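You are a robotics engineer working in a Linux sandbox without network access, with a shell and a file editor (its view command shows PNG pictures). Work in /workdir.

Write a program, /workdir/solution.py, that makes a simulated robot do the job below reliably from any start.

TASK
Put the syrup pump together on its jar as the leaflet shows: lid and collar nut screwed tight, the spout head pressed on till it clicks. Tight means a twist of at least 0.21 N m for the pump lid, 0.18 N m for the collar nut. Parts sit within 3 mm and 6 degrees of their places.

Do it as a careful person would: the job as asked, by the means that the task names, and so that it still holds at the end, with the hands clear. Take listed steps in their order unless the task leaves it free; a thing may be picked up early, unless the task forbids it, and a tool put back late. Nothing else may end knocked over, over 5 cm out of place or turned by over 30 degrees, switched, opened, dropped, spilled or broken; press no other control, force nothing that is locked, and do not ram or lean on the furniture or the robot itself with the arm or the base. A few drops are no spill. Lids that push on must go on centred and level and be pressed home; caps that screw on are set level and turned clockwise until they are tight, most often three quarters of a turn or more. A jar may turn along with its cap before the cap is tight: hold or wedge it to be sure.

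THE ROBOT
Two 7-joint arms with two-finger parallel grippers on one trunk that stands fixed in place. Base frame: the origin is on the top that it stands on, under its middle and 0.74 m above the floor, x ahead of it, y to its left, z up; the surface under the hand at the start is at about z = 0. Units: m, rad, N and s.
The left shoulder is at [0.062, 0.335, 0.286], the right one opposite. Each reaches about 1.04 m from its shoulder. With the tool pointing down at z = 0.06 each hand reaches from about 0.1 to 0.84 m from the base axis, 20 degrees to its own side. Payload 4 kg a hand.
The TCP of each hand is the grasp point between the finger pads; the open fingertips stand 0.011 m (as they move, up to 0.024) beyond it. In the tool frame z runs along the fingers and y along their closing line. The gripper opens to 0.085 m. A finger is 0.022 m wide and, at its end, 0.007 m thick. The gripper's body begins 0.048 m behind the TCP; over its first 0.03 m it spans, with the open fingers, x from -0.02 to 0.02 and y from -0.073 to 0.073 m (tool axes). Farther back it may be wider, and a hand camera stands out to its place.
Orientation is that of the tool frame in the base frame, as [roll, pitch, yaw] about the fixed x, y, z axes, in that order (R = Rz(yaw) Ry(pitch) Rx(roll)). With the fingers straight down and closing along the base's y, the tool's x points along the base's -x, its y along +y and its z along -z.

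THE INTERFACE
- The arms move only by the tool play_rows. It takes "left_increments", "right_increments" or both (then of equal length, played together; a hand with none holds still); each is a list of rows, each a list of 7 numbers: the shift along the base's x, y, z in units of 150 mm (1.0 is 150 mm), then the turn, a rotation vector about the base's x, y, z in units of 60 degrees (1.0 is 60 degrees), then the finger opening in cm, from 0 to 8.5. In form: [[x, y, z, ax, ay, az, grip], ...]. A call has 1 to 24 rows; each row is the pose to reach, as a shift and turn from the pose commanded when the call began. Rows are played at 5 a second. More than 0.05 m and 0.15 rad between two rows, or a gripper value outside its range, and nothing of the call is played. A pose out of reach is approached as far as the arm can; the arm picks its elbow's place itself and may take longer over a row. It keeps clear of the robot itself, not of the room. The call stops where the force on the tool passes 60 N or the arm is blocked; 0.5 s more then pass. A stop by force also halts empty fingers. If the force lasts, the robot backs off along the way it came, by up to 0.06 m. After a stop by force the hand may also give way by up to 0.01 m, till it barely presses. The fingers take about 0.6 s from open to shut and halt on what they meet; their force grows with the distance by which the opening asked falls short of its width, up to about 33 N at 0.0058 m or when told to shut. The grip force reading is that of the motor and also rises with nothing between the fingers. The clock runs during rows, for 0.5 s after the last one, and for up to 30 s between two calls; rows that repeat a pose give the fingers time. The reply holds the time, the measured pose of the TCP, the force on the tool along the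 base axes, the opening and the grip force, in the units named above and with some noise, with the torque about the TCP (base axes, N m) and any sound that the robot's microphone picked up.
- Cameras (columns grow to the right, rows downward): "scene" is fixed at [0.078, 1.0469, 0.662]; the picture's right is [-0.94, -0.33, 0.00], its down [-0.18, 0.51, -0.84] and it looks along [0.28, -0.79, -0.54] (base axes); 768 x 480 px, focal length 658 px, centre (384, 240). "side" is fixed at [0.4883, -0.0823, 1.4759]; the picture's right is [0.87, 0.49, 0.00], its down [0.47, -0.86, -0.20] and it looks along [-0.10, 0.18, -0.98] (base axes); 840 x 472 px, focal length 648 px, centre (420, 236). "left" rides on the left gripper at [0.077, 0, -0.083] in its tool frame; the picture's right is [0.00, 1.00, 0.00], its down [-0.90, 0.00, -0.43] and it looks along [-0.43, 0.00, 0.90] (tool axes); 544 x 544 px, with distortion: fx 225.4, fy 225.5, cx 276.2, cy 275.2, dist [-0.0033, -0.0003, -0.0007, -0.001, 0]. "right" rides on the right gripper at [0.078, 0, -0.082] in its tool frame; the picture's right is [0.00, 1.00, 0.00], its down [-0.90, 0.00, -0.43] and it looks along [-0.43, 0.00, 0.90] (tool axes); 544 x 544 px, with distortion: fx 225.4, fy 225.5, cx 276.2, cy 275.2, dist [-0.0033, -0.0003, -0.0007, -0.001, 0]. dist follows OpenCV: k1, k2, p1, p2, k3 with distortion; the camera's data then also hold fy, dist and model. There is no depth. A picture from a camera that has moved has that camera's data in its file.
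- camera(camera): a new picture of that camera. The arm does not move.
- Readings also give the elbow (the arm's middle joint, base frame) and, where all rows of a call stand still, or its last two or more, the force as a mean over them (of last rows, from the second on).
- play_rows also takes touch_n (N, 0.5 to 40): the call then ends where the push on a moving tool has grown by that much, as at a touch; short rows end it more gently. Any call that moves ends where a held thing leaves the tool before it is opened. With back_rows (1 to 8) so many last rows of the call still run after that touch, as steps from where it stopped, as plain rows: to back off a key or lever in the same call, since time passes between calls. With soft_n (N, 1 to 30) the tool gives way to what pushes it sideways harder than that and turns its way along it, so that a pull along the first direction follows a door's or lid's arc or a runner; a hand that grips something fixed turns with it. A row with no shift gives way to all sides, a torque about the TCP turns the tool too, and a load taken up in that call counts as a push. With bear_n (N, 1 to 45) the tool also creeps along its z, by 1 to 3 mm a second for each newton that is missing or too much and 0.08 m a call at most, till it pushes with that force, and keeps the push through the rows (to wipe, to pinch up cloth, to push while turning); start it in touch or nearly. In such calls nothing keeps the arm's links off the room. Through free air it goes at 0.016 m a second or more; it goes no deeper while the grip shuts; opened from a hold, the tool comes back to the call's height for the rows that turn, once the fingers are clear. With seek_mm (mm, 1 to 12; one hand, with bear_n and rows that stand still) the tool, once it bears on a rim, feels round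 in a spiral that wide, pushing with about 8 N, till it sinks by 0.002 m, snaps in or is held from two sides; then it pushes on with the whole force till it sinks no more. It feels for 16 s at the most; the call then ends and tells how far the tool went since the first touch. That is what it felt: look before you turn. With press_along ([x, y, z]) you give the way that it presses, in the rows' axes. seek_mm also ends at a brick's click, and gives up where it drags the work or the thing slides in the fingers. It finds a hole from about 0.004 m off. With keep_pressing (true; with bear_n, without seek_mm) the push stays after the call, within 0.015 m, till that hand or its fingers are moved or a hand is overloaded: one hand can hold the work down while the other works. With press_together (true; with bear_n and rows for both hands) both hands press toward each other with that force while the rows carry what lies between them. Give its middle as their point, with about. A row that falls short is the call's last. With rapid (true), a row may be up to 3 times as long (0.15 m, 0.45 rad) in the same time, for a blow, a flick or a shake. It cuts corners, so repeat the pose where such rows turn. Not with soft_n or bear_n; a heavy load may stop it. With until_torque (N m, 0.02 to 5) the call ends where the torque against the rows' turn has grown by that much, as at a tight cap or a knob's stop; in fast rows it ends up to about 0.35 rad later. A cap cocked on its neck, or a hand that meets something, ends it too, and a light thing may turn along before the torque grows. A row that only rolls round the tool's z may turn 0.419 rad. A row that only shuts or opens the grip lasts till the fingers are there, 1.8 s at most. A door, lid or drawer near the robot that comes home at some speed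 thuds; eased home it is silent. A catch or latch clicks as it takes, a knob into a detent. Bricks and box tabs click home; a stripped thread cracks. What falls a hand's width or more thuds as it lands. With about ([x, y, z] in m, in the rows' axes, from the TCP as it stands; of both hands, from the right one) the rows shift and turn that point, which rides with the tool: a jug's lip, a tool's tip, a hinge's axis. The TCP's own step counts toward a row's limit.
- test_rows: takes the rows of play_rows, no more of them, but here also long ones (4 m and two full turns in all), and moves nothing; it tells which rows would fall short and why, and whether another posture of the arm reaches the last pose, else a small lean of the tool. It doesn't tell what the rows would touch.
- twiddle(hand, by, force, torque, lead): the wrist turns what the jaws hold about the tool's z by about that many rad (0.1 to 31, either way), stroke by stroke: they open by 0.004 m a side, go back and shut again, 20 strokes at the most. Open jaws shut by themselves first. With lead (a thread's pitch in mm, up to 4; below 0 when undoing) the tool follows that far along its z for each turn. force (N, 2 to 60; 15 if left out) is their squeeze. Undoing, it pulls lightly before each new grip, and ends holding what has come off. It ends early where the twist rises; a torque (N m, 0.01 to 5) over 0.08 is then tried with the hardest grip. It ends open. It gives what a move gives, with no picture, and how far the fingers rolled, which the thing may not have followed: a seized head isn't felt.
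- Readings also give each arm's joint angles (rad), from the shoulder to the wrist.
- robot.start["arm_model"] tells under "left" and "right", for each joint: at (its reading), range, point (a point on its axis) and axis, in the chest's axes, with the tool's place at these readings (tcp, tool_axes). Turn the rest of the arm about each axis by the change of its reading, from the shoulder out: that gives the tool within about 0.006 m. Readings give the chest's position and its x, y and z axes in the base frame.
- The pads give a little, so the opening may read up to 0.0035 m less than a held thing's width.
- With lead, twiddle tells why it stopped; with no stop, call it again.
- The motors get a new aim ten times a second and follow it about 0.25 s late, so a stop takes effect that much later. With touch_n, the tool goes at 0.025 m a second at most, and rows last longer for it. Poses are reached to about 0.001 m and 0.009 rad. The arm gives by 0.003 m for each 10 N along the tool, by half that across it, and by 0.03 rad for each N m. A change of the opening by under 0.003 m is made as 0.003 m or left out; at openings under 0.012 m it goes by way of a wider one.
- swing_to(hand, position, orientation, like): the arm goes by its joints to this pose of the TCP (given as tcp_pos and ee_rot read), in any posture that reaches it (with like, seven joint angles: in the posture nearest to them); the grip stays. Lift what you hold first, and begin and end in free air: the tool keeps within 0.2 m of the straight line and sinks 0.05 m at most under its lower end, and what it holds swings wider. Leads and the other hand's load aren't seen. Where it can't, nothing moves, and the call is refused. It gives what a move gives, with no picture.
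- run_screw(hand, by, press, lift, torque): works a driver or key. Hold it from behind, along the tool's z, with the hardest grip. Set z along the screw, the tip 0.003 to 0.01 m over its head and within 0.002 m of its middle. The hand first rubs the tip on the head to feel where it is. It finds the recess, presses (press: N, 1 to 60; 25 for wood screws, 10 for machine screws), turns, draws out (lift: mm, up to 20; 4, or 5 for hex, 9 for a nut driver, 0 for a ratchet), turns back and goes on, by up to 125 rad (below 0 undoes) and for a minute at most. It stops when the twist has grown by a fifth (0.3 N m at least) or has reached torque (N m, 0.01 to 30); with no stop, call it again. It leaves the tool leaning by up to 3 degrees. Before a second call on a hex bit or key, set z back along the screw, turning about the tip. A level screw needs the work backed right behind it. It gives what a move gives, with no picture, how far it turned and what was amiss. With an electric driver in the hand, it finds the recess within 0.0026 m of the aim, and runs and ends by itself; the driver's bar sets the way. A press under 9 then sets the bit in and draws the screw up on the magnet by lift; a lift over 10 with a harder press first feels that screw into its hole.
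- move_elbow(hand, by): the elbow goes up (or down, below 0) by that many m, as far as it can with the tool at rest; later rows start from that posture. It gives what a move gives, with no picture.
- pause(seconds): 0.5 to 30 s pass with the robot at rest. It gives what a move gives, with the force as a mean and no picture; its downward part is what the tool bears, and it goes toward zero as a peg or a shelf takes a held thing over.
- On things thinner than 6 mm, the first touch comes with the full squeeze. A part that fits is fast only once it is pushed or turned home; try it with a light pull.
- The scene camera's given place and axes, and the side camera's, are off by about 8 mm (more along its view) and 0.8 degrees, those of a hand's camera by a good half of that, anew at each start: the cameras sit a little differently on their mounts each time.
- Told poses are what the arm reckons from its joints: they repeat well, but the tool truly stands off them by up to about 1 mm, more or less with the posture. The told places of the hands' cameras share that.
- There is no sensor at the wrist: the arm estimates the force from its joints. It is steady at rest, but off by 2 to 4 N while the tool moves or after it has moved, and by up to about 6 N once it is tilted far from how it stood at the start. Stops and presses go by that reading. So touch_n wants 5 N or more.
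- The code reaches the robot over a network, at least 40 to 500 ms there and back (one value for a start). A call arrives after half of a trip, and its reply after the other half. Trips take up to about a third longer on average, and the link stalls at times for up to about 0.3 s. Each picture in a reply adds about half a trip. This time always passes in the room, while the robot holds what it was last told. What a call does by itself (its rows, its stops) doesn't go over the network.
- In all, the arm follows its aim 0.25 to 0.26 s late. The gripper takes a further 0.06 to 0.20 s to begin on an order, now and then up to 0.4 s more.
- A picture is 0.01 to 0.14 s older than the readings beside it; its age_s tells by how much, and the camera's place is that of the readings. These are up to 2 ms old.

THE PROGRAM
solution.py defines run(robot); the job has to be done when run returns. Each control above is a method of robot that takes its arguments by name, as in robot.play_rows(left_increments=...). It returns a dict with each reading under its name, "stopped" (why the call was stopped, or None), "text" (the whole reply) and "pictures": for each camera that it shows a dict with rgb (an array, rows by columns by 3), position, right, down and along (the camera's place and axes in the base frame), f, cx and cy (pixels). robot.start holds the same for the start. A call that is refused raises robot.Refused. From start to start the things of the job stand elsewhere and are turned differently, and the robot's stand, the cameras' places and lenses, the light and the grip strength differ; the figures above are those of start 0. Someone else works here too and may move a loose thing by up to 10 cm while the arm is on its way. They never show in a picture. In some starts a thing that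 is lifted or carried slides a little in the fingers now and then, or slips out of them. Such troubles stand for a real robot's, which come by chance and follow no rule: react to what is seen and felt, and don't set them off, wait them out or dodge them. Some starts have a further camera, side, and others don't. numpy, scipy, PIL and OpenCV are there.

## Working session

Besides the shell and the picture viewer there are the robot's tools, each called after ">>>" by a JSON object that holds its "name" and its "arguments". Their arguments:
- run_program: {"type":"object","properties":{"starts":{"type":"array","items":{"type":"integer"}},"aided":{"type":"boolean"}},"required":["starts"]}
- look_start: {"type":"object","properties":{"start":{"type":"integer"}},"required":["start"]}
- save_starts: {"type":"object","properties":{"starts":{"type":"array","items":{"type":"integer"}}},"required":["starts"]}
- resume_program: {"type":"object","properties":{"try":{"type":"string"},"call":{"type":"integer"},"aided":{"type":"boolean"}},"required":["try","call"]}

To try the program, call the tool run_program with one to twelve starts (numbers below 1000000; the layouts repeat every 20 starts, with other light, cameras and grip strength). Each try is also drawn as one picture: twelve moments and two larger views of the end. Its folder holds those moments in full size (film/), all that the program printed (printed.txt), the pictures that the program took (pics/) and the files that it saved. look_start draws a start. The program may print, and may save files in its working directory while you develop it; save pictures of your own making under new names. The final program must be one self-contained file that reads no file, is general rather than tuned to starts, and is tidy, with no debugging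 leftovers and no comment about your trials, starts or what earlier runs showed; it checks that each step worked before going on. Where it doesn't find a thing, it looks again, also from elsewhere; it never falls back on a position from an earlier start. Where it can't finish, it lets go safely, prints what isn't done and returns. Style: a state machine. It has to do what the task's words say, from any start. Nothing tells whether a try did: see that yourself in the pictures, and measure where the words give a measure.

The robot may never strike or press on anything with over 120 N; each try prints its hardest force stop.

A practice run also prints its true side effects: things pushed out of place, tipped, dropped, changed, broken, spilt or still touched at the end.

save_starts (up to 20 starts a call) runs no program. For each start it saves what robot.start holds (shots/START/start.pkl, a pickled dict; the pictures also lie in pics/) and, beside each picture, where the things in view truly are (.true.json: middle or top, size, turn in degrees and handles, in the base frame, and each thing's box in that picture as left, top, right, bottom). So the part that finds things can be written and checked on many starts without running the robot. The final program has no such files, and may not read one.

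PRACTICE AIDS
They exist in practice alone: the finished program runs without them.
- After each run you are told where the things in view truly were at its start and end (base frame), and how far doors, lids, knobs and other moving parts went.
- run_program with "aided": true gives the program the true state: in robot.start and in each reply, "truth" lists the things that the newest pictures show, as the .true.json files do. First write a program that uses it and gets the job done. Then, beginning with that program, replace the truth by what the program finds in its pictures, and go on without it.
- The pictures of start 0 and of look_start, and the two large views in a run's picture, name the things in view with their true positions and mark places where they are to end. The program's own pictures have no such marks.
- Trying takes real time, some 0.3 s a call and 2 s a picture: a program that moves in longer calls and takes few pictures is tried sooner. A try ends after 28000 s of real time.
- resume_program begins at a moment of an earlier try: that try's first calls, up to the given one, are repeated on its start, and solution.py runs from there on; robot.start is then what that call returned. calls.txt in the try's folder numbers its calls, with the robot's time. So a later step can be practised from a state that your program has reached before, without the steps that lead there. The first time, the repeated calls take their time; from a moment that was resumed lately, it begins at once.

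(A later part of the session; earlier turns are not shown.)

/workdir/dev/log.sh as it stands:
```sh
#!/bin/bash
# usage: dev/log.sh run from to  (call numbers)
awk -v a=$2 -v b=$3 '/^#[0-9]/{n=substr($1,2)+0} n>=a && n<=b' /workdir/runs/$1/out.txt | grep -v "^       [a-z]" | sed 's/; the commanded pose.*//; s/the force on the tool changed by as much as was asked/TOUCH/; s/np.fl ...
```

>>> {"name": "run_program", "arguments": {"starts": [172,173,174,175,176,177,178,179,180,181,182,183], "aided": true}}

```text
start 172: the program ran to its end; ended at 958 s after 475 calls; force stops 0; side effects: none; picture: runs/031_start172/film.png
truly, at the start (base frame, m): syrup jar middle [0.448, -0.124, 0.058], turned 80.0 degrees; pump barrel middle [0.257, -0.122, 0.016], turned -2.0 degrees; valve ball middle [0.247, -0.03, 0.015], turned 36.0 degrees; pump spring middle [0.392, 0.19, 0.023], turned -53.0 degrees; pump plunger middle [0.225, -0.08, 0.054], turned -144.0 degrees; guide bush middle [0.621, -0.039, 0.013], turned -103.0 degrees; portion ring middle [0.517, 0.127, 0.008], turned 164.0 degrees; pump lid middle [0.736, -0.102, 0.022], turned 69.0 degrees; collar nut middle [0.421, 0.04, 0.014], turned -56.0 degrees; spout head middle [0.549, 0.219, 0.013], turned 13.0 degrees; leaflet middle [0.623, -0.339, 0.133], turned -177.0 degrees; drain rack middle [0.245, -0.065, 0.027], turned -144.0 degrees
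truly, at the end (base frame, m): syrup jar middle [0.448, -0.123, 0.058], turned 80.0 degrees; pump barrel middle [0.447, -0.123, 0.088], turned 46.0 degrees; pump plunger middle [0.447, -0.123, 0.177], turned 40.0 degrees; guide bush middle [0.447, -0.123, 0.162], turned -78.0 degrees; portion ring middle [0.448, -0.123, 0.182], turned 104.0 degrees; pump lid middle [0.448, -0.123, 0.127], turned -125.0 degrees; collar nut middle [0.448, -0.123, 0.15], turned -89.0 degrees; spout head middle [0.453, -0.091, 0.223], turned 80.0 degrees
align: a move ended early: practice drop
align: a move ended early: practice drop
align: a move ended early: stopped in row 6 (left hand): the held thing left the tool; the commanded pose is now the measured one
the pump is put together

start 173: the program ran to its end; ended at 887 s after 500 calls; force stops 0; side effects: none; picture: runs/031_start173/film.png
truly, at the start (base frame, m): syrup jar middle [0.531, 0.027, 0.058], turned 167.0 degrees; pump barrel middle [0.376, -0.184, 0.014], turned -140.0 degrees; valve ball middle [0.24, -0.05, 0.007], turned 110.0 degrees; pump spring middle [0.317, 0.079, 0.023], turned -89.0 degrees; pump plunger middle [0.176, -0.153, 0.054], turned -170.0 degrees; guide bush middle [0.442, -0.187, 0.013], turned -39.0 degrees; portion ring middle [0.37, 0.022, 0.008], turned -17.0 degrees; pump lid middle [0.745, -0.063, 0.022], turned 95.0 degrees; collar nut middle [0.474, -0.106, 0.014], turned -17.0 degrees; spout head middle [0.674, 0.14, 0.013], turned -97.0 degrees; drain rack middle [0.201, -0.149, 0.027], turned -170.0 degrees
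truly, at the end (base frame, m): syrup jar middle [0.532, 0.027, 0.058], turned 168.0 degrees; pump barrel middle [0.532, 0.027, 0.088], turned -124.0 degrees; valve ball middle [0.532, 0.027, 0.091], turned 122.0 degrees; pump spring middle [0.533, 0.027, 0.109], turned -118.0 degrees; pump plunger middle [0.532, 0.028, 0.177], turned 84.0 degrees; guide bush middle [0.532, 0.028, 0.162], turned 172.0 degrees; portion ring middle [0.532, 0.028, 0.182], turned -47.0 degrees; pump lid middle [0.532, 0.027, 0.127], turned -101.0 degrees; collar nut middle [0.532, 0.027, 0.15], turned -48.0 degrees; spout head middle [0.5, 0.034, 0.223], turned 168.0 degrees
align: a move ended early: practice drop
align: a move ended early: practice drop
the pump is put together

start 174: the program ran to its end; ended at 904 s after 494 calls; force stops 0; side effects: none; picture: runs/031_start174/film.png
truly, at the start (base frame, m): syrup jar middle [0.171, 0.081, 0.058], turned 97.0 degrees; pump barrel middle [0.482, -0.011, 0.014], turned -170.0 degrees; valve ball middle [0.192, -0.025, 0.007], turned -128.0 degrees; pump spring middle [0.201, -0.107, 0.023], turned -161.0 degrees; pump plunger middle [0.451, -0.096, 0.054], turned -57.0 degrees; guide bush middle [0.273, -0.215, 0.013], turned 63.0 degrees; portion ring middle [0.44, -0.241, 0.008], turned 176.0 degrees; pump lid middle [0.337, 0.393, 0.022], turned 157.0 degrees; collar nut middle [0.205, 0.235, 0.014], turned 26.0 degrees; spout head middle [0.295, 0.18, 0.013], turned 101.0 degrees; leaflet middle [0.636, 0.44, 0.133], turned -92.0 degrees; drain rack middle [0.438, -0.075, 0.027], turned -57.0 degrees
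truly, at the end (base frame, m): syrup jar middle [0.171, 0.081, 0.058], turned 97.0 degrees; pump barrel middle [0.172, 0.081, 0.088], turned -92.0 degrees; valve ball middle [0.172, 0.081, 0.091], turned -125.0 degrees; pump spring middle [0.171, 0.082, 0.109], turned -115.0 degrees; pump plunger middle [0.171, 0.082, 0.177], turned -90.0 degrees; guide bush middle [0.172, 0.081, 0.162], turned 57.0 degrees; portion ring middle [0.171, 0.081, 0.182], turned 116.0 degrees; pump lid middle [0.171, 0.081, 0.127], turned -62.0 degrees; collar nut middle [0.171, 0.081, 0.15], turned 32.0 degrees; spout head middle [0.167, 0.114, 0.224], turned 98.0 degrees
align: a move ended early: practice drop
check: the pump spring is not in the barrel
align: a move ended early: practice drop
check: the syrup jar is not where it was
check: the spout head is not in its place
the pump is put together

start 175: the program ran to its end; ended at 896 s after 456 calls; force stops 0; side effects: none; picture: runs/031_start175/film.png
truly, at the start (base frame, m): syrup jar middle [0.265, 0.141, 0.058], turned 114.0 degrees; pump barrel middle [0.275, -0.241, 0.014], turned -91.0 degrees; valve ball middle [0.239, -0.18, 0.007], turned 149.0 degrees; pump spring middle [0.254, 0.005, 0.023], turned 11.0 degrees; pump plunger middle [0.347, -0.146, 0.054], turned -91.0 degrees; guide bush middle [0.425, 0.015, 0.013], turned 78.0 degrees; portion ring middle [0.21, -0.059, 0.008], turned -70.0 degrees; pump lid middle [0.319, 0.351, 0.022], turned -107.0 degrees; collar nut middle [0.114, 0.129, 0.014], turned 116.0 degrees; spout head middle [0.177, 0.345, 0.013], turned 32.0 degrees; leaflet middle [0.546, 0.347, 0.133], turned -87.0 degrees; drain rack middle [0.348, -0.121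, 0.027], turned -91.0 degrees
truly, at the end (base frame, m): syrup jar middle [0.263, 0.139, 0.058], turned 115.0 degrees; pump barrel middle [0.262, 0.139, 0.088], turned -48.0 degrees; valve ball middle [0.262, 0.139, 0.091], turned -178.0 degrees; pump spring middle [0.262, 0.139, 0.109], turned 47.0 degrees; pump plunger middle [0.262, 0.139, 0.177], turned -45.0 degrees; guide bush middle [0.262, 0.139, 0.162], turned 70.0 degrees; portion ring middle [0.262, 0.139, 0.182], turned -25.0 degrees; pump lid middle [0.263, 0.139, 0.127], turned 71.0 degrees; collar nut middle [0.263, 0.139, 0.15], turned 77.0 degrees; spout head middle [0.249, 0.168, 0.224], turned 115.0 degrees
align: a move ended early: practice drop
align: a move ended early: practice drop
the pump is put together

start 176: the program ran to its end; ended at 1123 s after 480 calls; force stops 0; side effects: none; picture: runs/031_start176/film.png
truly, at the start (base frame, m): syrup jar middle [0.371, 0.016, 0.058], turned -86.0 degrees; pump barrel middle [0.473, -0.094, 0.014], turned -161.0 degrees; valve ball middle [0.368, -0.153, 0.007], turned 32.0 degrees; pump spring middle [0.203, -0.202, 0.023], turned 77.0 degrees; pump plunger middle [0.419, -0.251, 0.054], turned -86.0 degrees; guide bush middle [0.176, 0.05, 0.013], turned 151.0 degrees; portion ring middle [0.503, -0.01, 0.008], turned -14.0 degrees; pump lid middle [0.335, 0.231, 0.022], turned 112.0 degrees; collar nut middle [0.227, -0.083, 0.014], turned 43.0 degrees; spout head middle [0.195, 0.419, 0.013], turned 76.0 degrees; drain rack middle [0.417, -0.226, 0.027], turned -86.0 degrees; leaflet middle [0.64, 0.304, 0.133], turned -86.0 degrees
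truly, at the end (base frame, m): syrup jar middle [0.372, 0.016, 0.058], turned -86.0 degrees; pump barrel middle [0.372, 0.017, 0.088], turned -103.0 degrees; pump spring middle [0.372, 0.017, 0.109], turned -72.0 degrees; pump plunger middle [0.372, 0.017, 0.177], turned -76.0 degrees; guide bush middle [0.372, 0.017, 0.162], turned -163.0 degrees; portion ring middle [0.372, 0.017, 0.182], turned 17.0 degrees; pump lid middle [0.372, 0.016, 0.127], turned -56.0 degrees; collar nut middle [0.372, 0.016, 0.15], turned 73.0 degrees; spout head middle [0.373, -0.015, 0.223], turned -87.0 degrees
align: a move ended early: practice drop
align: a move ended early: practice drop
check: the pump spring is not in the barrel
the pump is put together

start 177: the program ran to its end; ended at 769 s after 460 calls; force stops 0; side effects: none; picture: runs/031_start177/film.png
truly, at the start (base frame, m): syrup jar middle [0.471, 0.139, 0.058], turned 170.0 degrees; pump barrel middle [0.327, 0.178, 0.014], turned -39.0 degrees; valve ball middle [0.473, -0.045, 0.007], turned 117.0 degrees; pump spring middle [0.153, -0.007, 0.023], turned -78.0 degrees; pump plunger middle [0.366, -0.094, 0.054], turned -92.0 degrees; guide bush middle [0.169, -0.082, 0.013], turned -132.0 degrees; portion ring middle [0.226, -0.177, 0.008], turned -40.0 degrees; pump lid middle [0.397, 0.359, 0.022], turned -95.0 degrees; collar nut middle [0.278, 0.318, 0.014], turned 55.0 degrees; spout head middle [0.091, 0.442, 0.013], turned 165.0 degrees; drain rack middle [0.367, -0.069, 0.027], turned -92.0 degrees
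truly, at the end (base frame, m): syrup jar middle [0.471, 0.139, 0.058], turned 170.0 degrees; pump barrel middle [0.47, 0.14, 0.088], turned -32.0 degrees; pump spring middle [0.47, 0.14, 0.109], turned -82.0 degrees; pump plunger middle [0.47, 0.14, 0.177], turned -102.0 degrees; guide bush middle [0.47, 0.14, 0.162], turned -93.0 degrees; portion ring middle [0.47, 0.14, 0.182], turned 51.0 degrees; pump lid middle [0.471, 0.139, 0.127], turned 80.0 degrees; collar nut middle [0.471, 0.139, 0.15], turned 83.0 degrees; spout head middle [0.438, 0.144, 0.223], turned 173.0 degrees
align: a move ended early: practice drop
align: a move ended early: practice drop
the pump is put together

start 178: the program ran to its end; ended at 1004 s after 503 calls; force stops 0; side effects: none; picture: runs/031_start178/film.png
truly, at the start (base frame, m): syrup jar middle [0.372, 0.254, 0.058], turned -96.0 degrees; pump barrel middle [0.3, 0.072, 0.014], turned 151.0 degrees; valve ball middle [0.207, 0.108, 0.007], turned -166.0 degrees; pump spring middle [0.47, -0.113, 0.023], turned 27.0 degrees; pump plunger middle [0.276, -0.156, 0.054], turned -97.0 degrees; guide bush middle [0.414, -0.015, 0.013], turned 87.0 degrees; portion ring middle [0.217, 0.076, 0.008], turned -14.0 degrees; pump lid middle [0.367, 0.44, 0.022], turned 94.0 degrees; collar nut middle [0.176, 0.009, 0.014], turned -116.0 degrees; spout head middle [0.19, 0.355, 0.013], turned 30.0 degrees; leaflet middle [0.609, 0.334, 0.133], turned -103.0 degrees; drain rack middle [0.279, -0.131, 0.027], turned -97.0 degrees
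truly, at the end (base frame, m): syrup jar middle [0.372, 0.254, 0.058], turned -96.0 degrees; pump barrel middle [0.372, 0.254, 0.088], turned 148.0 degrees; valve ball middle [0.372, 0.254, 0.091], turned -28.0 degrees; pump spring middle [0.372, 0.254, 0.109], turned 108.0 degrees; pump plunger middle [0.372, 0.253, 0.177], turned -98.0 degrees; guide bush middle [0.372, 0.253, 0.162], turned 120.0 degrees; portion ring middle [0.372, 0.253, 0.182], turned -15.0 degrees; pump lid middle [0.372, 0.254, 0.127], turned -95.0 degrees; collar nut middle [0.372, 0.254, 0.15], turned -136.0 degrees; spout head middle [0.369, 0.221, 0.224], turned -95.0 degrees; leaflet middle [0.609, 0.334, 0.133], turned -103.0 degrees
approach: the pump lid is not where it was
align: a move ended early: practice drop
align: a move ended early: practice drop
the pump is put together

start 179: the program ran to its end; ended at 883 s after 415 calls; force stops 0; side effects: none; picture: runs/031_start179/film.png
truly, at the start (base frame, m): syrup jar middle [0.291, 0.055, 0.058], turned 89.0 degrees; pump barrel middle [0.388, -0.062, 0.016], turned 171.0 degrees; valve ball middle [0.381, 0.043, 0.007], turned -34.0 degrees; pump spring middle [0.187, -0.032, 0.023], turned -119.0 degrees; pump plunger middle [0.35, -0.24, 0.054], turned -90.0 degrees; guide bush middle [0.135, -0.164, 0.013], turned 151.0 degrees; portion ring middle [0.547, -0.103, 0.008], turned -63.0 degrees; pump lid middle [0.293, 0.239, 0.022], turned 72.0 degrees; collar nut middle [0.133, 0.062, 0.014], turned 140.0 degrees; spout head middle [0.028, 0.222, 0.013], turned -149.0 degrees; leaflet middle [0.576, 0.237, 0.133], turned -80.0 degrees; drain rack middle [0.35, -0.215, 0.027], turned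 -90.0 degrees
truly, at the end (base frame, m): syrup jar middle [0.291, 0.057, 0.058], turned 89.0 degrees; pump barrel middle [0.291, 0.056, 0.088], turned 129.0 degrees; valve ball middle [0.291, 0.056, 0.091], turned -28.0 degrees; pump spring middle [0.291, 0.057, 0.109], turned -68.0 degrees; pump plunger middle [0.29, 0.057, 0.177], turned -172.0 degrees; guide bush middle [0.291, 0.057, 0.162], turned 104.0 degrees; portion ring middle [0.291, 0.057, 0.182], turned -108.0 degrees; pump lid middle [0.291, 0.057, 0.127], turned -116.0 degrees; collar nut middle [0.291, 0.057, 0.15], turned 169.0 degrees; spout head middle [0.291, 0.089, 0.224], turned 89.0 degrees
align: a move ended early: practice drop
align: a move ended early: practice drop
the pump is put together

start 180: the program ran to its end; ended at 602 s after 331 calls; force stops 0; side effects: pump ball on the floor; picture: runs/031_start180/film.png
truly, at the start (base frame, m): syrup jar middle [0.421, 0.135, 0.058], turned -1.0 degrees; pump barrel middle [0.252, -0.164, 0.022], turned 13.0 degrees; valve ball middle [0.213, 0.24, 0.007], turned -9.0 degrees; pump spring middle [0.541, -0.06, 0.023], turned -37.0 degrees; pump plunger middle [0.301, -0.089, 0.054], turned -106.0 degrees; guide bush middle [0.357, 0.237, 0.013], turned 88.0 degrees; portion ring middle [0.303, 0.306, 0.008], turned -176.0 degrees; pump lid middle [0.446, 0.49, 0.022], turned -153.0 degrees; collar nut middle [0.231, 0.319, 0.014], turned -176.0 degrees; spout head middle [0.175, 0.153, 0.013], turned -60.0 degrees; drain rack middle [0.308, -0.065, 0.027], turned -106.0 degrees; leaflet middle [0.645, 0.49, 0.133], turned -91.0 degrees
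truly, at the end (base frame, m): syrup jar middle [0.422, 0.135, 0.058], turned -1.0 degrees; pump barrel middle [0.422, 0.135, 0.088], turned -149.0 degrees; pump spring middle [0.541, -0.06, 0.023], turned -37.0 degrees; pump plunger middle [0.301, -0.089, 0.054], turned -106.0 degrees; guide bush middle [0.357, 0.237, 0.013], turned 88.0 degrees; portion ring middle [0.303, 0.306, 0.008], turned -176.0 degrees; pump lid middle [0.422, 0.135, 0.127], turned -56.0 degrees; collar nut middle [0.231, 0.319, 0.014], turned -176.0 degrees; spout head middle [0.175, 0.153, 0.013], turned -60.0 degrees
check: the pump lid is not in its place
align: a move ended early: practice drop
check: the valve ball is not in the barrel
not done: valve ball, pump spring, pump plunger, guide bush, collar nut, portion ring, spout head

start 181: the program ran to its end; ended at 1281 s after 696 calls; force stops 0; side effects: none; picture: runs/031_start181/film.png
truly, at the start (base frame, m): syrup jar middle [0.413, 0.131, 0.058], turned -116.0 degrees; pump barrel middle [0.251, -0.233, 0.016], turned 153.0 degrees; valve ball middle [0.172, 0.053, 0.007], turned 145.0 degrees; pump spring middle [0.269, 0.054, 0.023], turned -42.0 degrees; pump plunger middle [0.255, -0.145, 0.054], turned 155.0 degrees; guide bush middle [0.116, -0.2, 0.013], turned -56.0 degrees; portion ring middle [0.296, 0.003, 0.008], turned -2.0 degrees; pump lid middle [0.619, 0.045, 0.022], turned -53.0 degrees; collar nut middle [0.681, -0.132, 0.014], turned 79.0 degrees; spout head middle [0.799, 0.02, 0.013], turned 101.0 degrees; drain rack middle [0.277, -0.156, 0.027], turned 155.0 degrees; leaflet middle [0.665, -0.336, 0.133], turned 172.0 degrees
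truly, at the end (base frame, m): syrup jar middle [0.415, 0.131, 0.058], turned -115.0 degrees; pump barrel middle [0.415, 0.131, 0.088], turned 80.0 degrees; valve ball middle [0.415, 0.131, 0.091], turned -156.0 degrees; pump spring middle [0.415, 0.131, 0.109], turned -44.0 degrees; pump plunger middle [0.415, 0.131, 0.177], turned 81.0 degrees; guide bush middle [0.415, 0.131, 0.162], turned -180.0 degrees; portion ring middle [0.416, 0.131, 0.182], turned -2.0 degrees; pump lid middle [0.415, 0.131, 0.127], turned 86.0 degrees; collar nut middle [0.415, 0.131, 0.15], turned 126.0 degrees; spout head middle [0.403, 0.101, 0.223], turned -113.0 degrees
align: the pump lid slipped out of the fingers
align: a move ended early: practice drop
choose: no hand can take the pump barrel as it lies
choose: no hand can take the pump barrel as it lies
align: a move ended early: stopped in row 8 (right hand): the held thing left the tool; the commanded pose is now the measured one
align: a move ended early: practice drop
check: the spout head is not in its place
check: the spout head is not in its place
not done: spout head

start 182: the program ran to its end; ended at 775 s after 394 calls; force stops 0; side effects: none; picture: runs/031_start182/film.png
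truly, at the start (base frame, m): syrup jar middle [0.484, 0.009, 0.058], turned -173.0 degrees; pump barrel middle [0.374, -0.157, 0.014], turned 127.0 degrees; valve ball middle [0.589, -0.192, 0.007], turned -43.0 degrees; pump spring middle [0.42, -0.2, 0.023], turned 19.0 degrees; pump plunger middle [0.216, -0.148, 0.054], turned -172.0 degrees; guide bush middle [0.081, 0.048, 0.013], turned 157.0 degrees; portion ring middle [0.308, -0.01, 0.008], turned 70.0 degrees; pump lid middle [0.725, -0.113, 0.022], turned -83.0 degrees; collar nut middle [0.593, 0.133, 0.014], turned -168.0 degrees; spout head middle [0.756, 0.004, 0.013], turned 1.0 degrees; drain rack middle [0.241, -0.144, 0.027], turned -172.0 degrees
truly, at the end (base frame, m): syrup jar middle [0.484, 0.009, 0.058], turned -173.0 degrees; pump barrel middle [0.484, 0.01, 0.088], turned 112.0 degrees; valve ball middle [0.484, 0.01, 0.091], turned -21.0 degrees; pump spring middle [0.484, 0.01, 0.109], turned -3.0 degrees; pump plunger middle [0.484, 0.009, 0.177], turned -52.0 degrees; guide bush middle [0.484, 0.01, 0.162], turned -175.0 degrees; portion ring middle [0.484, 0.009, 0.182], turned 101.0 degrees; pump lid middle [0.484, 0.009, 0.127], turned 101.0 degrees; collar nut middle [0.484, 0.009, 0.15], turned -171.0 degrees; spout head middle [0.452, 0.006, 0.224], turned -173.0 degrees
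approach: the pump lid is not where it was
align: a move ended early: practice drop
the pump is put together

start 183: the program ran to its end; ended at 985 s after 463 calls; force stops 0; side effects: none; picture: runs/031_start183/film.png
truly, at the start (base frame, m): syrup jar middle [0.49, -0.107, 0.058], turned 8.0 degrees; pump barrel middle [0.174, -0.17, 0.014], turned -80.0 degrees; pump spring middle [0.48, 0.006, 0.023], turned -69.0 degrees; pump plunger middle [0.171, -0.016, 0.054], turned 160.0 degrees; guide bush middle [0.472, 0.126, 0.013], turned 81.0 degrees; portion ring middle [0.33, 0.127, 0.008], turned 128.0 degrees; pump lid middle [0.7, -0.103, 0.022], turned 31.0 degrees; collar nut middle [0.589, 0.195, 0.014], turned 30.0 degrees; spout head middle [0.83, -0.029, 0.013], turned -75.0 degrees; drain rack middle [0.195, -0.024, 0.027], turned 160.0 degrees
truly, at the end (base frame, m): syrup jar middle [0.488, -0.105, 0.058], turned 8.0 degrees; pump barrel middle [0.487, -0.105, 0.088], turned -35.0 degrees; pump spring middle [0.487, -0.104, 0.109], turned -50.0 degrees; pump plunger middle [0.487, -0.104, 0.177], turned 91.0 degrees; guide bush middle [0.487, -0.104, 0.162], turned 92.0 degrees; portion ring middle [0.488, -0.105, 0.182], turned 159.0 degrees; pump lid middle [0.488, -0.105, 0.127], turned -173.0 degrees; collar nut middle [0.488, -0.105, 0.15], turned -11.0 degrees; spout head middle [0.519, -0.099, 0.225], turned 9.0 degrees; drain rack middle [0.195, -0.024, 0.027], turned 160.0 degrees
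align: a move ended early: practice drop
align: a move ended early: practice drop
check: the pump spring is not in the barrel
the pump is put together
```

```bash
cd /workdir; n=$(grep -n "choose spout" runs/031_start181/out.txt | head -1 | cut -d: -f1); tail -n +$n runs/031_start181/out.txt | grep -v "^       [a-z]" | grep -v "label\|top \[" | cut -c1-150
```

```text
#490 t=964 choose spout head
      plan left portion ring cost 1.91 tilt 0 to lean 0 w 0.0236 final True cpu 0.0
      refind syrup jar 1.00 err [ 0.8 -1.8 -0.3] 0.0deg
      refind syrup jar 1.02 err [-0.4 -0.1 -0.3] 0.0deg
      refind syrup jar 1.05 err [-0.8 -0.3 -0.4] 0.0deg
#499 t=981 choose spout head
      plan right spout head cost 3.12 tilt 30 to lean 0 w 0.0378 final False cpu 6.0
#499 t=981 approach spout head
      refind spout head 1.14 err [ 1.3 -0.5 -0. ] 0.1deg
      refind spout head 1.14 err [ 1.3 -0.5  0.1] 0.5deg
#506 t=1002 grip spout head
       #509 t=1007.1 p=[0.803, -0.0168, 0.0256] yaw=0.99 q7=0.724 F=[-1.3, 0.4, 1.6] T=[-0.05, -0.26, 0.07] w=0.0378 g=33.7
#509 t=1007 lift spout head
#510 t=1008 set_down spout head
      held spout head change [ 0.  -0.  -1.1] 1.8deg err [ 1.2 -0.4  0.9] 0.4deg
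      lower #515 t=1015.8 p=[0.5791, -0.0053, 0.0256] yaw=1.341 q7=0.904 F=[-1.5, -0.2, 4.0] T=[-0.23, -0.23, -0.06] w=0.0378 g=33.9 foot 1.4 err [ 0.
#518 t=1019 choose spout head
      plan left spout head cost 2.43 tilt 0 to lean 0 w 0.0378 final True cpu 0.9
#518 t=1019 approach spout head
      refind spout head 1.20 err [ 0.1 -2.3 -0. ] 0.1deg
      refind spout head 1.16 err [ 0.  -2.3  0.1] 0.1deg
#525 t=1032 grip spout head
       #528 t=1037.5 p=[0.58, -0.0009, 0.027] yaw=-0.787 q7=0.031 F=[1.7, 0.1, 0.9] T=[-0.05, 0.26, -0.03] w=0.0378 g=33.9
#528 t=1038 lift spout head
#529 t=1038 align spout head
      PRACTICE DROP spout head row 13/18 at [402.1  55.9 202. ]
align: a move ended early: practice drop
#531 t=1045 recover spout head
#534 t=1049 survey spout head
      on pump spout head -0.21 off [ 0.2 -0.4  0. ] lean 1.4 yaw 69.3 err [  4.5 153.5 218.7] 132.3deg
#561 t=1101 choose spout head
      plan left spout head cost 2.43 tilt 0 to lean 0 w 0.0378 final True cpu 0.0
      refind syrup jar 1.04 err [ 1.2 -1.7 -0.4] 0.0deg
      refind syrup jar 1.04 err [-0.6 -0.3 -0.3] 0.0deg
      refind syrup jar 1.03 err [-0.4 -0.4 -0.3] 0.0deg
#571 t=1128 choose spout head
      plan left spout head cost 1.74 tilt 0 to lean 0 w 0.0378 final True cpu 0.9
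#571 t=1128 approach spout head
      refind spout head 1.23 err [ 0.1 -0.5  0. ] 0.3deg
      refind spout head 1.19 err [ 0.2 -0.4  0.3] 0.4deg
#577 t=1137 grip spout head
       #580 t=1142.8 p=[0.4111, -0.0239, 0.0269] yaw=-2.553 q7=1.452 F=[2.2, -0.7, -0.7] T=[0.12, 0.16, 0.04] w=0.0381 g=34.1
#580 t=1143 lift spout head
#581 t=1144 align spout head
      held spout head change [-0.2  0.  -0.9] 1.5deg err [-0.7 -0.7  2.1] 4.2deg
      refind syrup jar 1.36 err [-0.4 -1.4 -0.6] 0.0deg
#585 t=1150 insert spout head
      lower #586 t=1152.1 p=[0.4158, 0.1291, 0.2456] yaw=-1.426 q7=0.859 F=[0.6, -1.1, 5.5] T=[0.37, 0.28, -0.01] w=0.0378 g=33.6 foot 219.7 err [ 0.3
#586 t=1152 press spout head
   #588 play_rows: heard: snap
       #588 t=1156.0 p=[0.4161, 0.1289, 0.2372] yaw=-1.426 q7=0.857 F=[-2.0, 2.3, 25.2] T=[0.18, 0.45, 0.03] w=0.0378 g=34.1
#588 t=1156 release spout head
#591 t=1160 check spout head
      refind syrup jar 1.15 err [-0.5 -1.7 -0.6] 0.0deg
      on pump spout head 1.32 off [-1.2 -0.1  0.9] lean 3.4 yaw -3.9 err [-0.9 -0.7  2.8] 5.6deg
      refind syrup jar 1.15 err [-0.3 -1.8 -0.9] 0.0deg
      on pump spout head 1.09 off [-1.2 -0.3  1. ] lean 3.3 yaw -3.9 err [-0.9 -0.8  2.7] 5.5deg
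      refind syrup jar 1.11 err [-0.1 -1.8 -0.8] 0.0deg
      on pump spout head 0.93 off [-1.1 -0.4  1. ] lean 3.2 yaw -3.9 err [-0.9 -0.8  2.7] 5.4deg
check: the spout head is not in its place
#602 t=1176 choose spout head
      plan left spout head cost 0.71 tilt 0 to lean -1 w 0.0378 final True cpu 0.1
#602 t=1176 approach spout head
      refind syrup jar 1.26 err [ 1.5 -0.7 -0.6] 0.0deg
#605 t=1181 choose spout head
      plan left spout head cost 0.71 tilt 0 to lean -1 w 0.0378 final True cpu 0.1
#605 t=1181 approach spout head
      refind syrup jar 1.28 err [ 1.6 -0.5 -0.6] 0.0deg
      refind syrup jar 1.30 err [ 1.4 -0.6 -0.7] 0.0deg
#611 t=1187 choose spout head
      plan left spout head cost 0.71 tilt 0 to lean -1 w 0.0378 final True cpu 0.1
#611 t=1187 approach spout head
      refind syrup jar 1.30 err [ 1.4  0.  -0.6] 0.0deg
      refind syrup jar 1.29 err [ 1.4 -0.2 -0.7] 0.0deg
#617 t=1193 choose spout head
      plan left spout head cost 0.71 tilt 0 to lean -1 w 0.0378 final True cpu 0.1
#617 t=1193 approach spout head
      refind syrup jar 1.31 err [ 1.4 -0.6 -0.6] 0.0deg
      refind syrup jar 1.30 err [ 1.2 -0.6 -0.7] 0.0deg
#623 t=1199 choose spout head
      plan left spout head cost 0.71 tilt 0 to lean -1 w 0.0378 final True cpu 0.1
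#623 t=1199 approach spout head
      refind syrup jar 1.31 err [ 1.4 -0.5 -0.6] 0.0deg
      refind syrup jar 1.32 err [ 1.3 -0.6 -0.7] 0.0deg
#629 t=1204 grip spout head
       #632 t=1209.8 p=[0.4162, 0.1286, 0.2382] yaw=1.604 q7=-2.068 F=[2.3, 0.1, 0.7] T=[-0.01, 0.29, 0.08] w=0.0381 g=33.5
#632 t=1210 press spout head
       #633 t=1210.7 p=[0.4162, 0.1306, 0.2383] yaw=1.668 q7=-2.072 F=[0.5, 0.0, 0.1] T=[0.16, 0.16, 0.09] w=0.0381 g=33.6
#633 t=1211 release spout head
#636 t=1214 check spout head
      refind syrup jar 1.19 err [ 1.4 -1.3 -0.7] 0.0deg
      on pump spout head 1.35 off [-0.1  0.4  0.4] lean 1.1 yaw -28.5 err [ 1.1 -0.9  1.2] 2.1deg
      refind syrup jar 1.23 err [ 1.3 -1.5 -0.7] 0.0deg
      on pump spout head 1.33 off [-0.3  0.4  0.8] lean 1.5 yaw -28.5 err [ 1.  -0.9  1.6] 2.6deg
      refind syrup jar 1.25 err [ 1.4 -1.3 -0.6] 0.0deg
      on pump spout head 1.28 off [-0.1  0.3  0.3] lean 0.9 yaw -28.6 err [ 1.1 -0.9  1.2] 2.2deg
check: the spout head is not in its place
#647 t=1228 choose spout head
      plan left spout head cost 0.71 tilt 0 to lean -1 w 0.0378 final True cpu 0.1
#647 t=1228 approach spout head
      refind syrup jar 1.29 err [ 1.3 -0.9 -0.5] 0.0deg
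      refind syrup jar 1.31 err [ 1.3 -0.9 -0.4] 0.0deg
#653 t=1236 choose spout head
      plan left spout head cost 0.71 tilt 0 to lean -1 w 0.0378 final True cpu 0.1
#653 t=1236 approach spout head
      refind syrup jar 1.28 err [ 1.4 -0.9 -0.5] 0.0deg
      refind syrup jar 1.31 err [ 1.4 -0.9 -0.4] 0.0deg
#659 t=1241 choose spout head
      plan left spout head cost 0.71 tilt 0 to lean -1 w 0.0378 final True cpu 0.1
#659 t=1241 approach spout head
      refind syrup jar 1.30 err [ 1.4 -0.6 -0.5] 0.0deg
      refind syrup jar 1.31 err [ 1.4 -0.7 -0.3] 0.0deg
#665 t=1247 choose spout head
      plan left spout head cost 0.71 tilt 0 to lean -1 w 0.0378 final True cpu 0.1
#665 t=1247 approach spout head
      refind syrup jar 1.30 err [ 1.5 -0.8 -0.5] 0.0deg
      refind syrup jar 1.32 err [ 1.3 -0.9 -0.4] 0.0deg
#671 t=1253 choose spout head
      plan left spout head cost 0.71 tilt 0 to lean -1 w 0.0378 final True cpu 0.1
#671 t=1253 approach spout head
      refind syrup jar 1.30 err [ 1.5 -0.7 -0.5] 0.0deg
      refind syrup jar 1.31 err [ 1.5 -0.8 -0.4] 0.0deg
#677 t=1259 choose spout head
      plan left spout head cost 0.71 tilt 0 to lean -1 w 0.0378 final True cpu 0.1
#677 t=1259 approach spout head
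      refind syrup jar 1.30 err [ 1.6 -0.8 -0.5] 0.0deg
      refind syrup jar 1.32 err [ 1.5 -0.9 -0.5] 0.0deg
#683 t=1265 choose spout head
      plan left spout head cost 0.71 tilt 0 to lean -1 w 0.0378 final True cpu 0.1
#683 t=1265 approach spout head
      refind syrup jar 1.32 err [ 1.5 -0.6 -0.5] 0.0deg
      refind syrup jar 1.34 err [ 1.5 -0.8 -0.5] 0.0deg
#689 t=1270 choose spout head
      plan left spout head cost 0.71 tilt 0 to lean -1 w 0.0378 final True cpu 0.1
#689 t=1270 approach spout head
      refind syrup jar 1.30 err [ 1.4 -0.7 -0.5] 0.0deg
      refind syrup jar 1.30 err [ 1.5 -0.9 -0.5] 0.0deg
#695 t=1276 choose spout head
      plan left spout head cost 0.71 tilt 0 to lean -1 w 0.0378 final True cpu 0.0
#695 t=1276 finish spout head
not done: spout head
```

```bash
cd /workdir && n=$(grep -n "approach spout" runs/031_start174/out.txt | tail -2 | head -1 | cut -d: -f1); tail -n +$n runs/031_start174/out.txt | grep -v "^       [a-z]" | grep -v "label\|top \[" | cut -c1-150; echo; echo ---180; dev/log.sh 031_start180 25 130 150 | grep -v "twist\|play_rows"; echo ---177; tail -12 runs/031_start177/out.txt | cut -c1-150; grep label runs/031_start177/out.txt
```

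```text
#397 t=753 approach spout head
      refind spout head 1.08 err [0.3 1.4 0.1] 1.9deg
      refind spout head 0.95 err [-0.4  1.5  0.2] 1.3deg
#403 t=760 grip spout head
       #406 t=764.9 p=[0.303, 0.1485, 0.0264] yaw=-0.573 q7=-0.457 F=[0.9, -2.6, 1.3] T=[0.24, 0.22, 0.02] w=0.0376 g=46.4
#406 t=765 lift spout head
#407 t=766 align spout head
      held spout head change [ 0.5 -0.7 -1.6] 1.2deg err [-0.9  0.7  1.4] 2.8deg
      refind syrup jar 1.12 err [ 1.3 -0.2 -0.4] 0.0deg
#411 t=771 insert spout head
   #412 play_rows: stopped in row 4 (left hand): the force on the tool changed by as much as was asked; the commanded pose now lies on the row's line,
      lower #412 t=772.8 p=[0.1738, 0.0788, 0.2464] yaw=-0.635 q7=-0.55 F=[-0.7, -1.0, -0.5] T=[0.04, 0.03, -0.17] w=0.0376 g=45.4 foot 221.5 err [0.8
#412 t=773 press spout head
   #415 play_rows: heard: snap
       #415 t=778.3 p=[0.1743, 0.0783, 0.2372] yaw=-0.636 q7=-0.562 F=[-2.5, 3.9, 34.9] T=[0.17, 0.05, -0.02] w=0.0376 g=46.3
#415 t=778 release spout head
#418 t=782 check spout head
      refind syrup jar 0.94 err [ 1.5 -0.6 -0.5] 0.0deg
      on pump spout head 1.02 off [1.4 0.1 1.7] lean 0.5 yaw 3.9 err [0.6 0.2 1.7] 1.9deg
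      refind syrup jar 0.90 err [ 1.5 -0.3 -0.5] 0.0deg
      NOT THERE syrup jar
check: the syrup jar is not where it was
#426 t=791 recover spout head
#426 t=791 survey spout head
#454 t=842 choose spout head
      plan left spout head cost 1.56 tilt 15 to lean 0 w 0.0378 final True cpu 0.0
      refind syrup jar 0.89 err [ 3.4 -4.7 -0.4] 0.0deg
      refind syrup jar 0.87 err [ 4.2 -4.3 -0.4] 0.0deg
#460 t=857 choose spout head
      plan left spout head cost 1.56 tilt 15 to lean 0 w 0.0378 final True cpu 0.0
#460 t=857 check spout head
      refind syrup jar 1.00 err [ 1.8  0.3 -0.4] 0.0deg
      on pump spout head 1.07 off [1.1 0.6 2.9] lean 0.5 yaw 2.7 err [0.4 0.8 3. ] 1.8deg
      refind syrup jar 0.94 err [ 1.3  0.1 -0.5] 0.0deg
      on pump spout head 0.89 off [0.5 0.8 1.4] lean 1.5 yaw 3.2 err [-0.1 -0.4  1.4] 2.7deg
      refind syrup jar 0.99 err [ 1.3 -0.1 -0.5] 0.0deg
      on pump spout head 0.97 off [1.3 0.5 1.9] lean 0.6 yaw 2.6 err [-0.1  0.7  1.9] 1.8deg
check: the spout head is not in its place
#472 t=876 choose spout head
      plan left spout head cost 0.58 tilt 0 to lean -1 w 0.0378 final True cpu 0.1
#472 t=876 approach spout head
      refind syrup jar 1.13 err [ 0.9 -1.8 -0.5] 0.0deg
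      refind syrup jar 1.15 err [ 0.9 -1.6 -0.4] 0.0deg
#478 t=883 grip spout head
       #481 t=887.3 p=[0.1718, 0.0795, 0.2398] yaw=-0.841 q7=-0.314 F=[-0.6, -0.4, 2.5] T=[-0.03, -0.04, 0.04] w=0.0381 g=46.2
#481 t=887 press spout head
       #482 t=888.1 p=[0.1719, 0.0793, 0.2399] yaw=-0.883 q7=-0.269 F=[-0.8, -0.5, 1.3] T=[-0.11, -0.09, 0.01] w=0.0381 g=45.9
#482 t=888 release spout head
#485 t=891 check spout head
      refind syrup jar 0.90 err [ 0.7 -1.5 -0.5] 0.0deg
      on pump spout head 0.88 off [ 2.1 -0.2  3.4] lean 1.8 yaw 0.0 err [ 0.5 -0.8  3.4] 2.2deg
      refind syrup jar 0.90 err [ 0.6 -1.4 -0.5] 0.0deg
      on pump spout head 0.87 off [2.2 0.1 1.3] lean 1.2 yaw 0.4 err [-0.2 -0.8  1.4] 2.0deg
#493 t=900 choose spout head
      plan left spout head cost 0.58 tilt 0 to lean -1 w 0.0378 final True cpu 0.0
#493 t=900 finish spout head
the pump is put together

---180
#26 t=46 choose pump lid
      plan left pump lid cost 2.01 tilt 0 to lean 0 w 0.0516 final True cpu 0.7
#26 t=46 approach pump lid
      refind pump lid 1.26 err [-0.3  1.6 -0.7] 0.0deg
      refind pump lid 1.16 err [-0.1  1.7 -0.5] 0.0deg
#34 t=81 grip pump lid
       #37 t=86.4 p=[0.4459, 0.4916, 0.0368] yaw=2.04 q7=-1.297 F=[2.2, 0.0, 1.3] T=[0.13, 0.6, -0.06] w=0.052 g=42.3
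#37 t=86 lift pump lid
#38 t=87 align pump lid
      held pump lid change [-1.1  0.1  0.5] 0.1deg err [ 1.4  0.2 -1.1] 0.2deg
      refind syrup jar 1.09 err [ 1.4  1.5 -0.4] 0.0deg
      held pump lid change [-0.1 -0.   0.2] 0.0deg err [ 0.9  1.1 -1. ] 0.2deg
      refind syrup jar 1.05 err [ 1.4  1.4 -0.5] 0.0deg
#45 t=96 insert pump lid
      lower #46 t=98.2 p=[0.4238, 0.1365, 0.1489] yaw=0.524 q7=-1.037 F=[0.1, 1.1, -0.3] T=[-0.15, 0.23, -0.1] w=0.052 g=42.7 foot 111.6 err [ 0.2  0.
#46 t=98 release pump lid
#49 t=101 check pump lid
      refind syrup jar 1.04 err [ 3.4  3.4 -0.4] 0.0deg
      on pump pump lid 1.02 off [-0.3 -0.4  1.2] lean 2.0 yaw -0.0 err [ 0.7  0.5 -1.2] 0.3deg
      refind syrup jar 1.04 err [ 3.3  3.3 -0.3] 0.0deg
      on pump pump lid 0.97 off [-0.6 -0.3  0.7] lean 2.0 yaw -0.0 err [ 0.3  0.4 -1.6] 0.0deg
      refind syrup jar 1.04 err [ 3.4  3.2 -0.4] 0.0deg
      on pump pump lid 0.88 off [-0.7 -0.4  0.5] lean 2.2 yaw -0.0 err [ 0.4  0.2 -1.9] 0.2deg
check: the pump lid is not in its place
#58 t=114 choose pump lid
      plan left pump lid cost 1.41 tilt 0 to lean 0 w 0.0516 final True cpu 1.0
#58 t=114 approach pump lid
      refind pump lid 1.06 err [ 1.  -0.3 -4.1] 2.0deg
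      refind pump lid 0.99 err [ 1.1  0.9 -3.8] 2.0deg
#64 t=121 grip pump lid
       #67 t=125.7 p=[0.4248, 0.1381, 0.148] yaw=-1.309 q7=0.6 F=[0.7, 0.0, 3.9] T=[0.01, 0.59, -0.11] w=0.052 g=42.4
#67 t=126 lift pump lid
#68 t=126 align pump lid
      held pump lid change [-1.5  0.  -1.5] 0.1deg err [ 1.3  1.  -1. ] 2.1deg
      refind syrup jar 1.27 err [ 0.8 -0.8 -0.5] 0.0deg
      held pump lid change [ 0.  -0.1 -0.4] 0.2deg err [ 1.2  0.4 -0.1] 2.0deg
      refind syrup jar 1.12 err [ 1.8  0.1 -0.5] 0.0deg
#75 t=133 insert pump lid
      lower #76 t=134.4 p=[0.4218, 0.1346, 0.1454] yaw=-1.311 q7=0.576 F=[-0.7, 2.9, -1.5] T=[-0.2, 0.0, -0.16] w=0.052 g=42.4 foot 110.8 err [ 0.5  1
#76 t=134 release pump lid
#79 t=137 check pump lid
      refind syrup jar 1.17 err [ 1.7  0.1 -0.6] 0.0deg
      on pump pump lid 0.93 off [-0.1  0.6 -0.9] lean 0.3 yaw -0.0 err [ 1.6  0.7 -1.5] 0.3deg
#81 t=138 choose pump lid
      plan left pump lid cost 0.96 tilt 0 to lean -1 w 0.0516 final True cpu 0.1
#81 t=138 approach pump lid
      refind syrup jar 1.25 err [ 0.7  1.3 -0.7] 0.0deg
      refind syrup jar 1.20 err [ 0.8  1.4 -0.8] 0.0deg
#87 t=146 grip pump lid
       #90 t=151.0 p=[0.4217, 0.1357, 0.1468] yaw=1.571 q7=-1.957 F=[1.0, -0.5, 1.9] T=[0.0, 0.26, -0.04] w=0.0512 g=42.7
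#90 t=151 screw pump lid
#108 t=201 release pump lid
#111 t=205 check pump lid
      refind syrup jar 1.39 err [-0.4 -0.2 -0.5] 0.0deg
      on pump pump lid 0.94 off [-0.2  0.   0.2] lean 0.2 yaw -0.0 err [-0.5 -0.2 -0.3] 0.2deg
#113 t=205 choose pump barrel
      plan right pump barrel cost 5.16 tilt 60 to lean 0 w 0.0282 final True cpu 1.2
#113 t=205 approach pump barrel
      refind pump barrel 1.16 err [-0.4  1.  -0.2] 0.2deg
      refind pump barrel 1.15 err [-0.1  0.6  0.3] 0.2deg
#120 t=219 grip pump barrel
       #123 t=223.5 p=[0.2647, -0.211, 0.0304] yaw=-1.436 q7=-0.202 F=[1.3, -1.2, 1.4] T=[0.12, 0.05, 0.23] w=0.0276 g=42.7
#123 t=224 lift pump barrel
#124 t=224 align pump barrel
      held pump barrel change [-0.4 -0.1 -0.5] 0.3deg err [-0.8  0.6 -0.2] 0.8deg
      refind syrup jar 1.18 err [-0.9  0.  -0.5] 0.0deg
#129 t=235 insert pump barrel
      lower #131 t=241.3 p=[0.4276, 0.1269, 0.1693] yaw=2.202 q7=2.101 F=[2.4, 1.4, 2.4] T=[-0.2, 0.03, 0.51] w=0.0276 g=42.6 foot 50.9 err [ 0.3 -0.6
---177
      lower #448 t=753.8 p=[0.47, 0.1401, 0.2465] yaw=0.606 q7=-0.841 F=[-1.0, -0.1, -1.1] T=[0.02, -0.11, 0.1] w=0.0374 g=52.4 foot 220.0 err [-0.2 -
#448 t=754 press spout head
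   #451 play_rows: heard: snap
       #451 t=759.1 p=[0.4718, 0.1399, 0.2369] yaw=0.602 q7=-0.829 F=[-4.2, 1.5, 35.7] T=[0.17, 0.08, 0.14] w=0.0374 g=52.8
#451 t=759 release spout head
#454 t=763 check spout head
      refind syrup jar 1.22 err [-3.5  1.  -0.3] 0.0deg
      on pump spout head 1.48 off [-0.3 -0.1  0.3] lean 1.0 yaw 0.2 err [-2.2 -0.   1.5] 2.4deg
#459 t=766 choose spout head
      plan left spout head cost 2.11 tilt 15 to lean 0 w 0.0378 final True cpu 0.0
#459 t=766 finish spout head
the pump is put together
#404 t=689 read_label spout head
      label 172 true 170
      label 173 true 170
```

```bash
cd /workdir && ls && wc -l src/*.py && cat build.py && diff -r src src_031 && echo same
```

```text
build.py
dev
pics
runs
shots
solution.py
src
src_015
src_016
src_017
src_018
src_025
src_027
src_030
src_031
start0
view
   146 src/10_geometry.py
   149 src/15_shapes.py
   223 src/20_parts.py
   220 src/30_arm.py
   283 src/40_planner.py
   192 src/50_vision.py
   208 src/60_finding.py
   167 src/65_eyes.py
   184 src/70_holds.py
   483 src/80_job.py
  2255 total
import sys,glob
fs=sorted(glob.glob('/workdir/src/*.py'))+sys.argv[1:]
open('/workdir/solution.py','w').write(''.join(open(f).read() for f in fs))
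same
```

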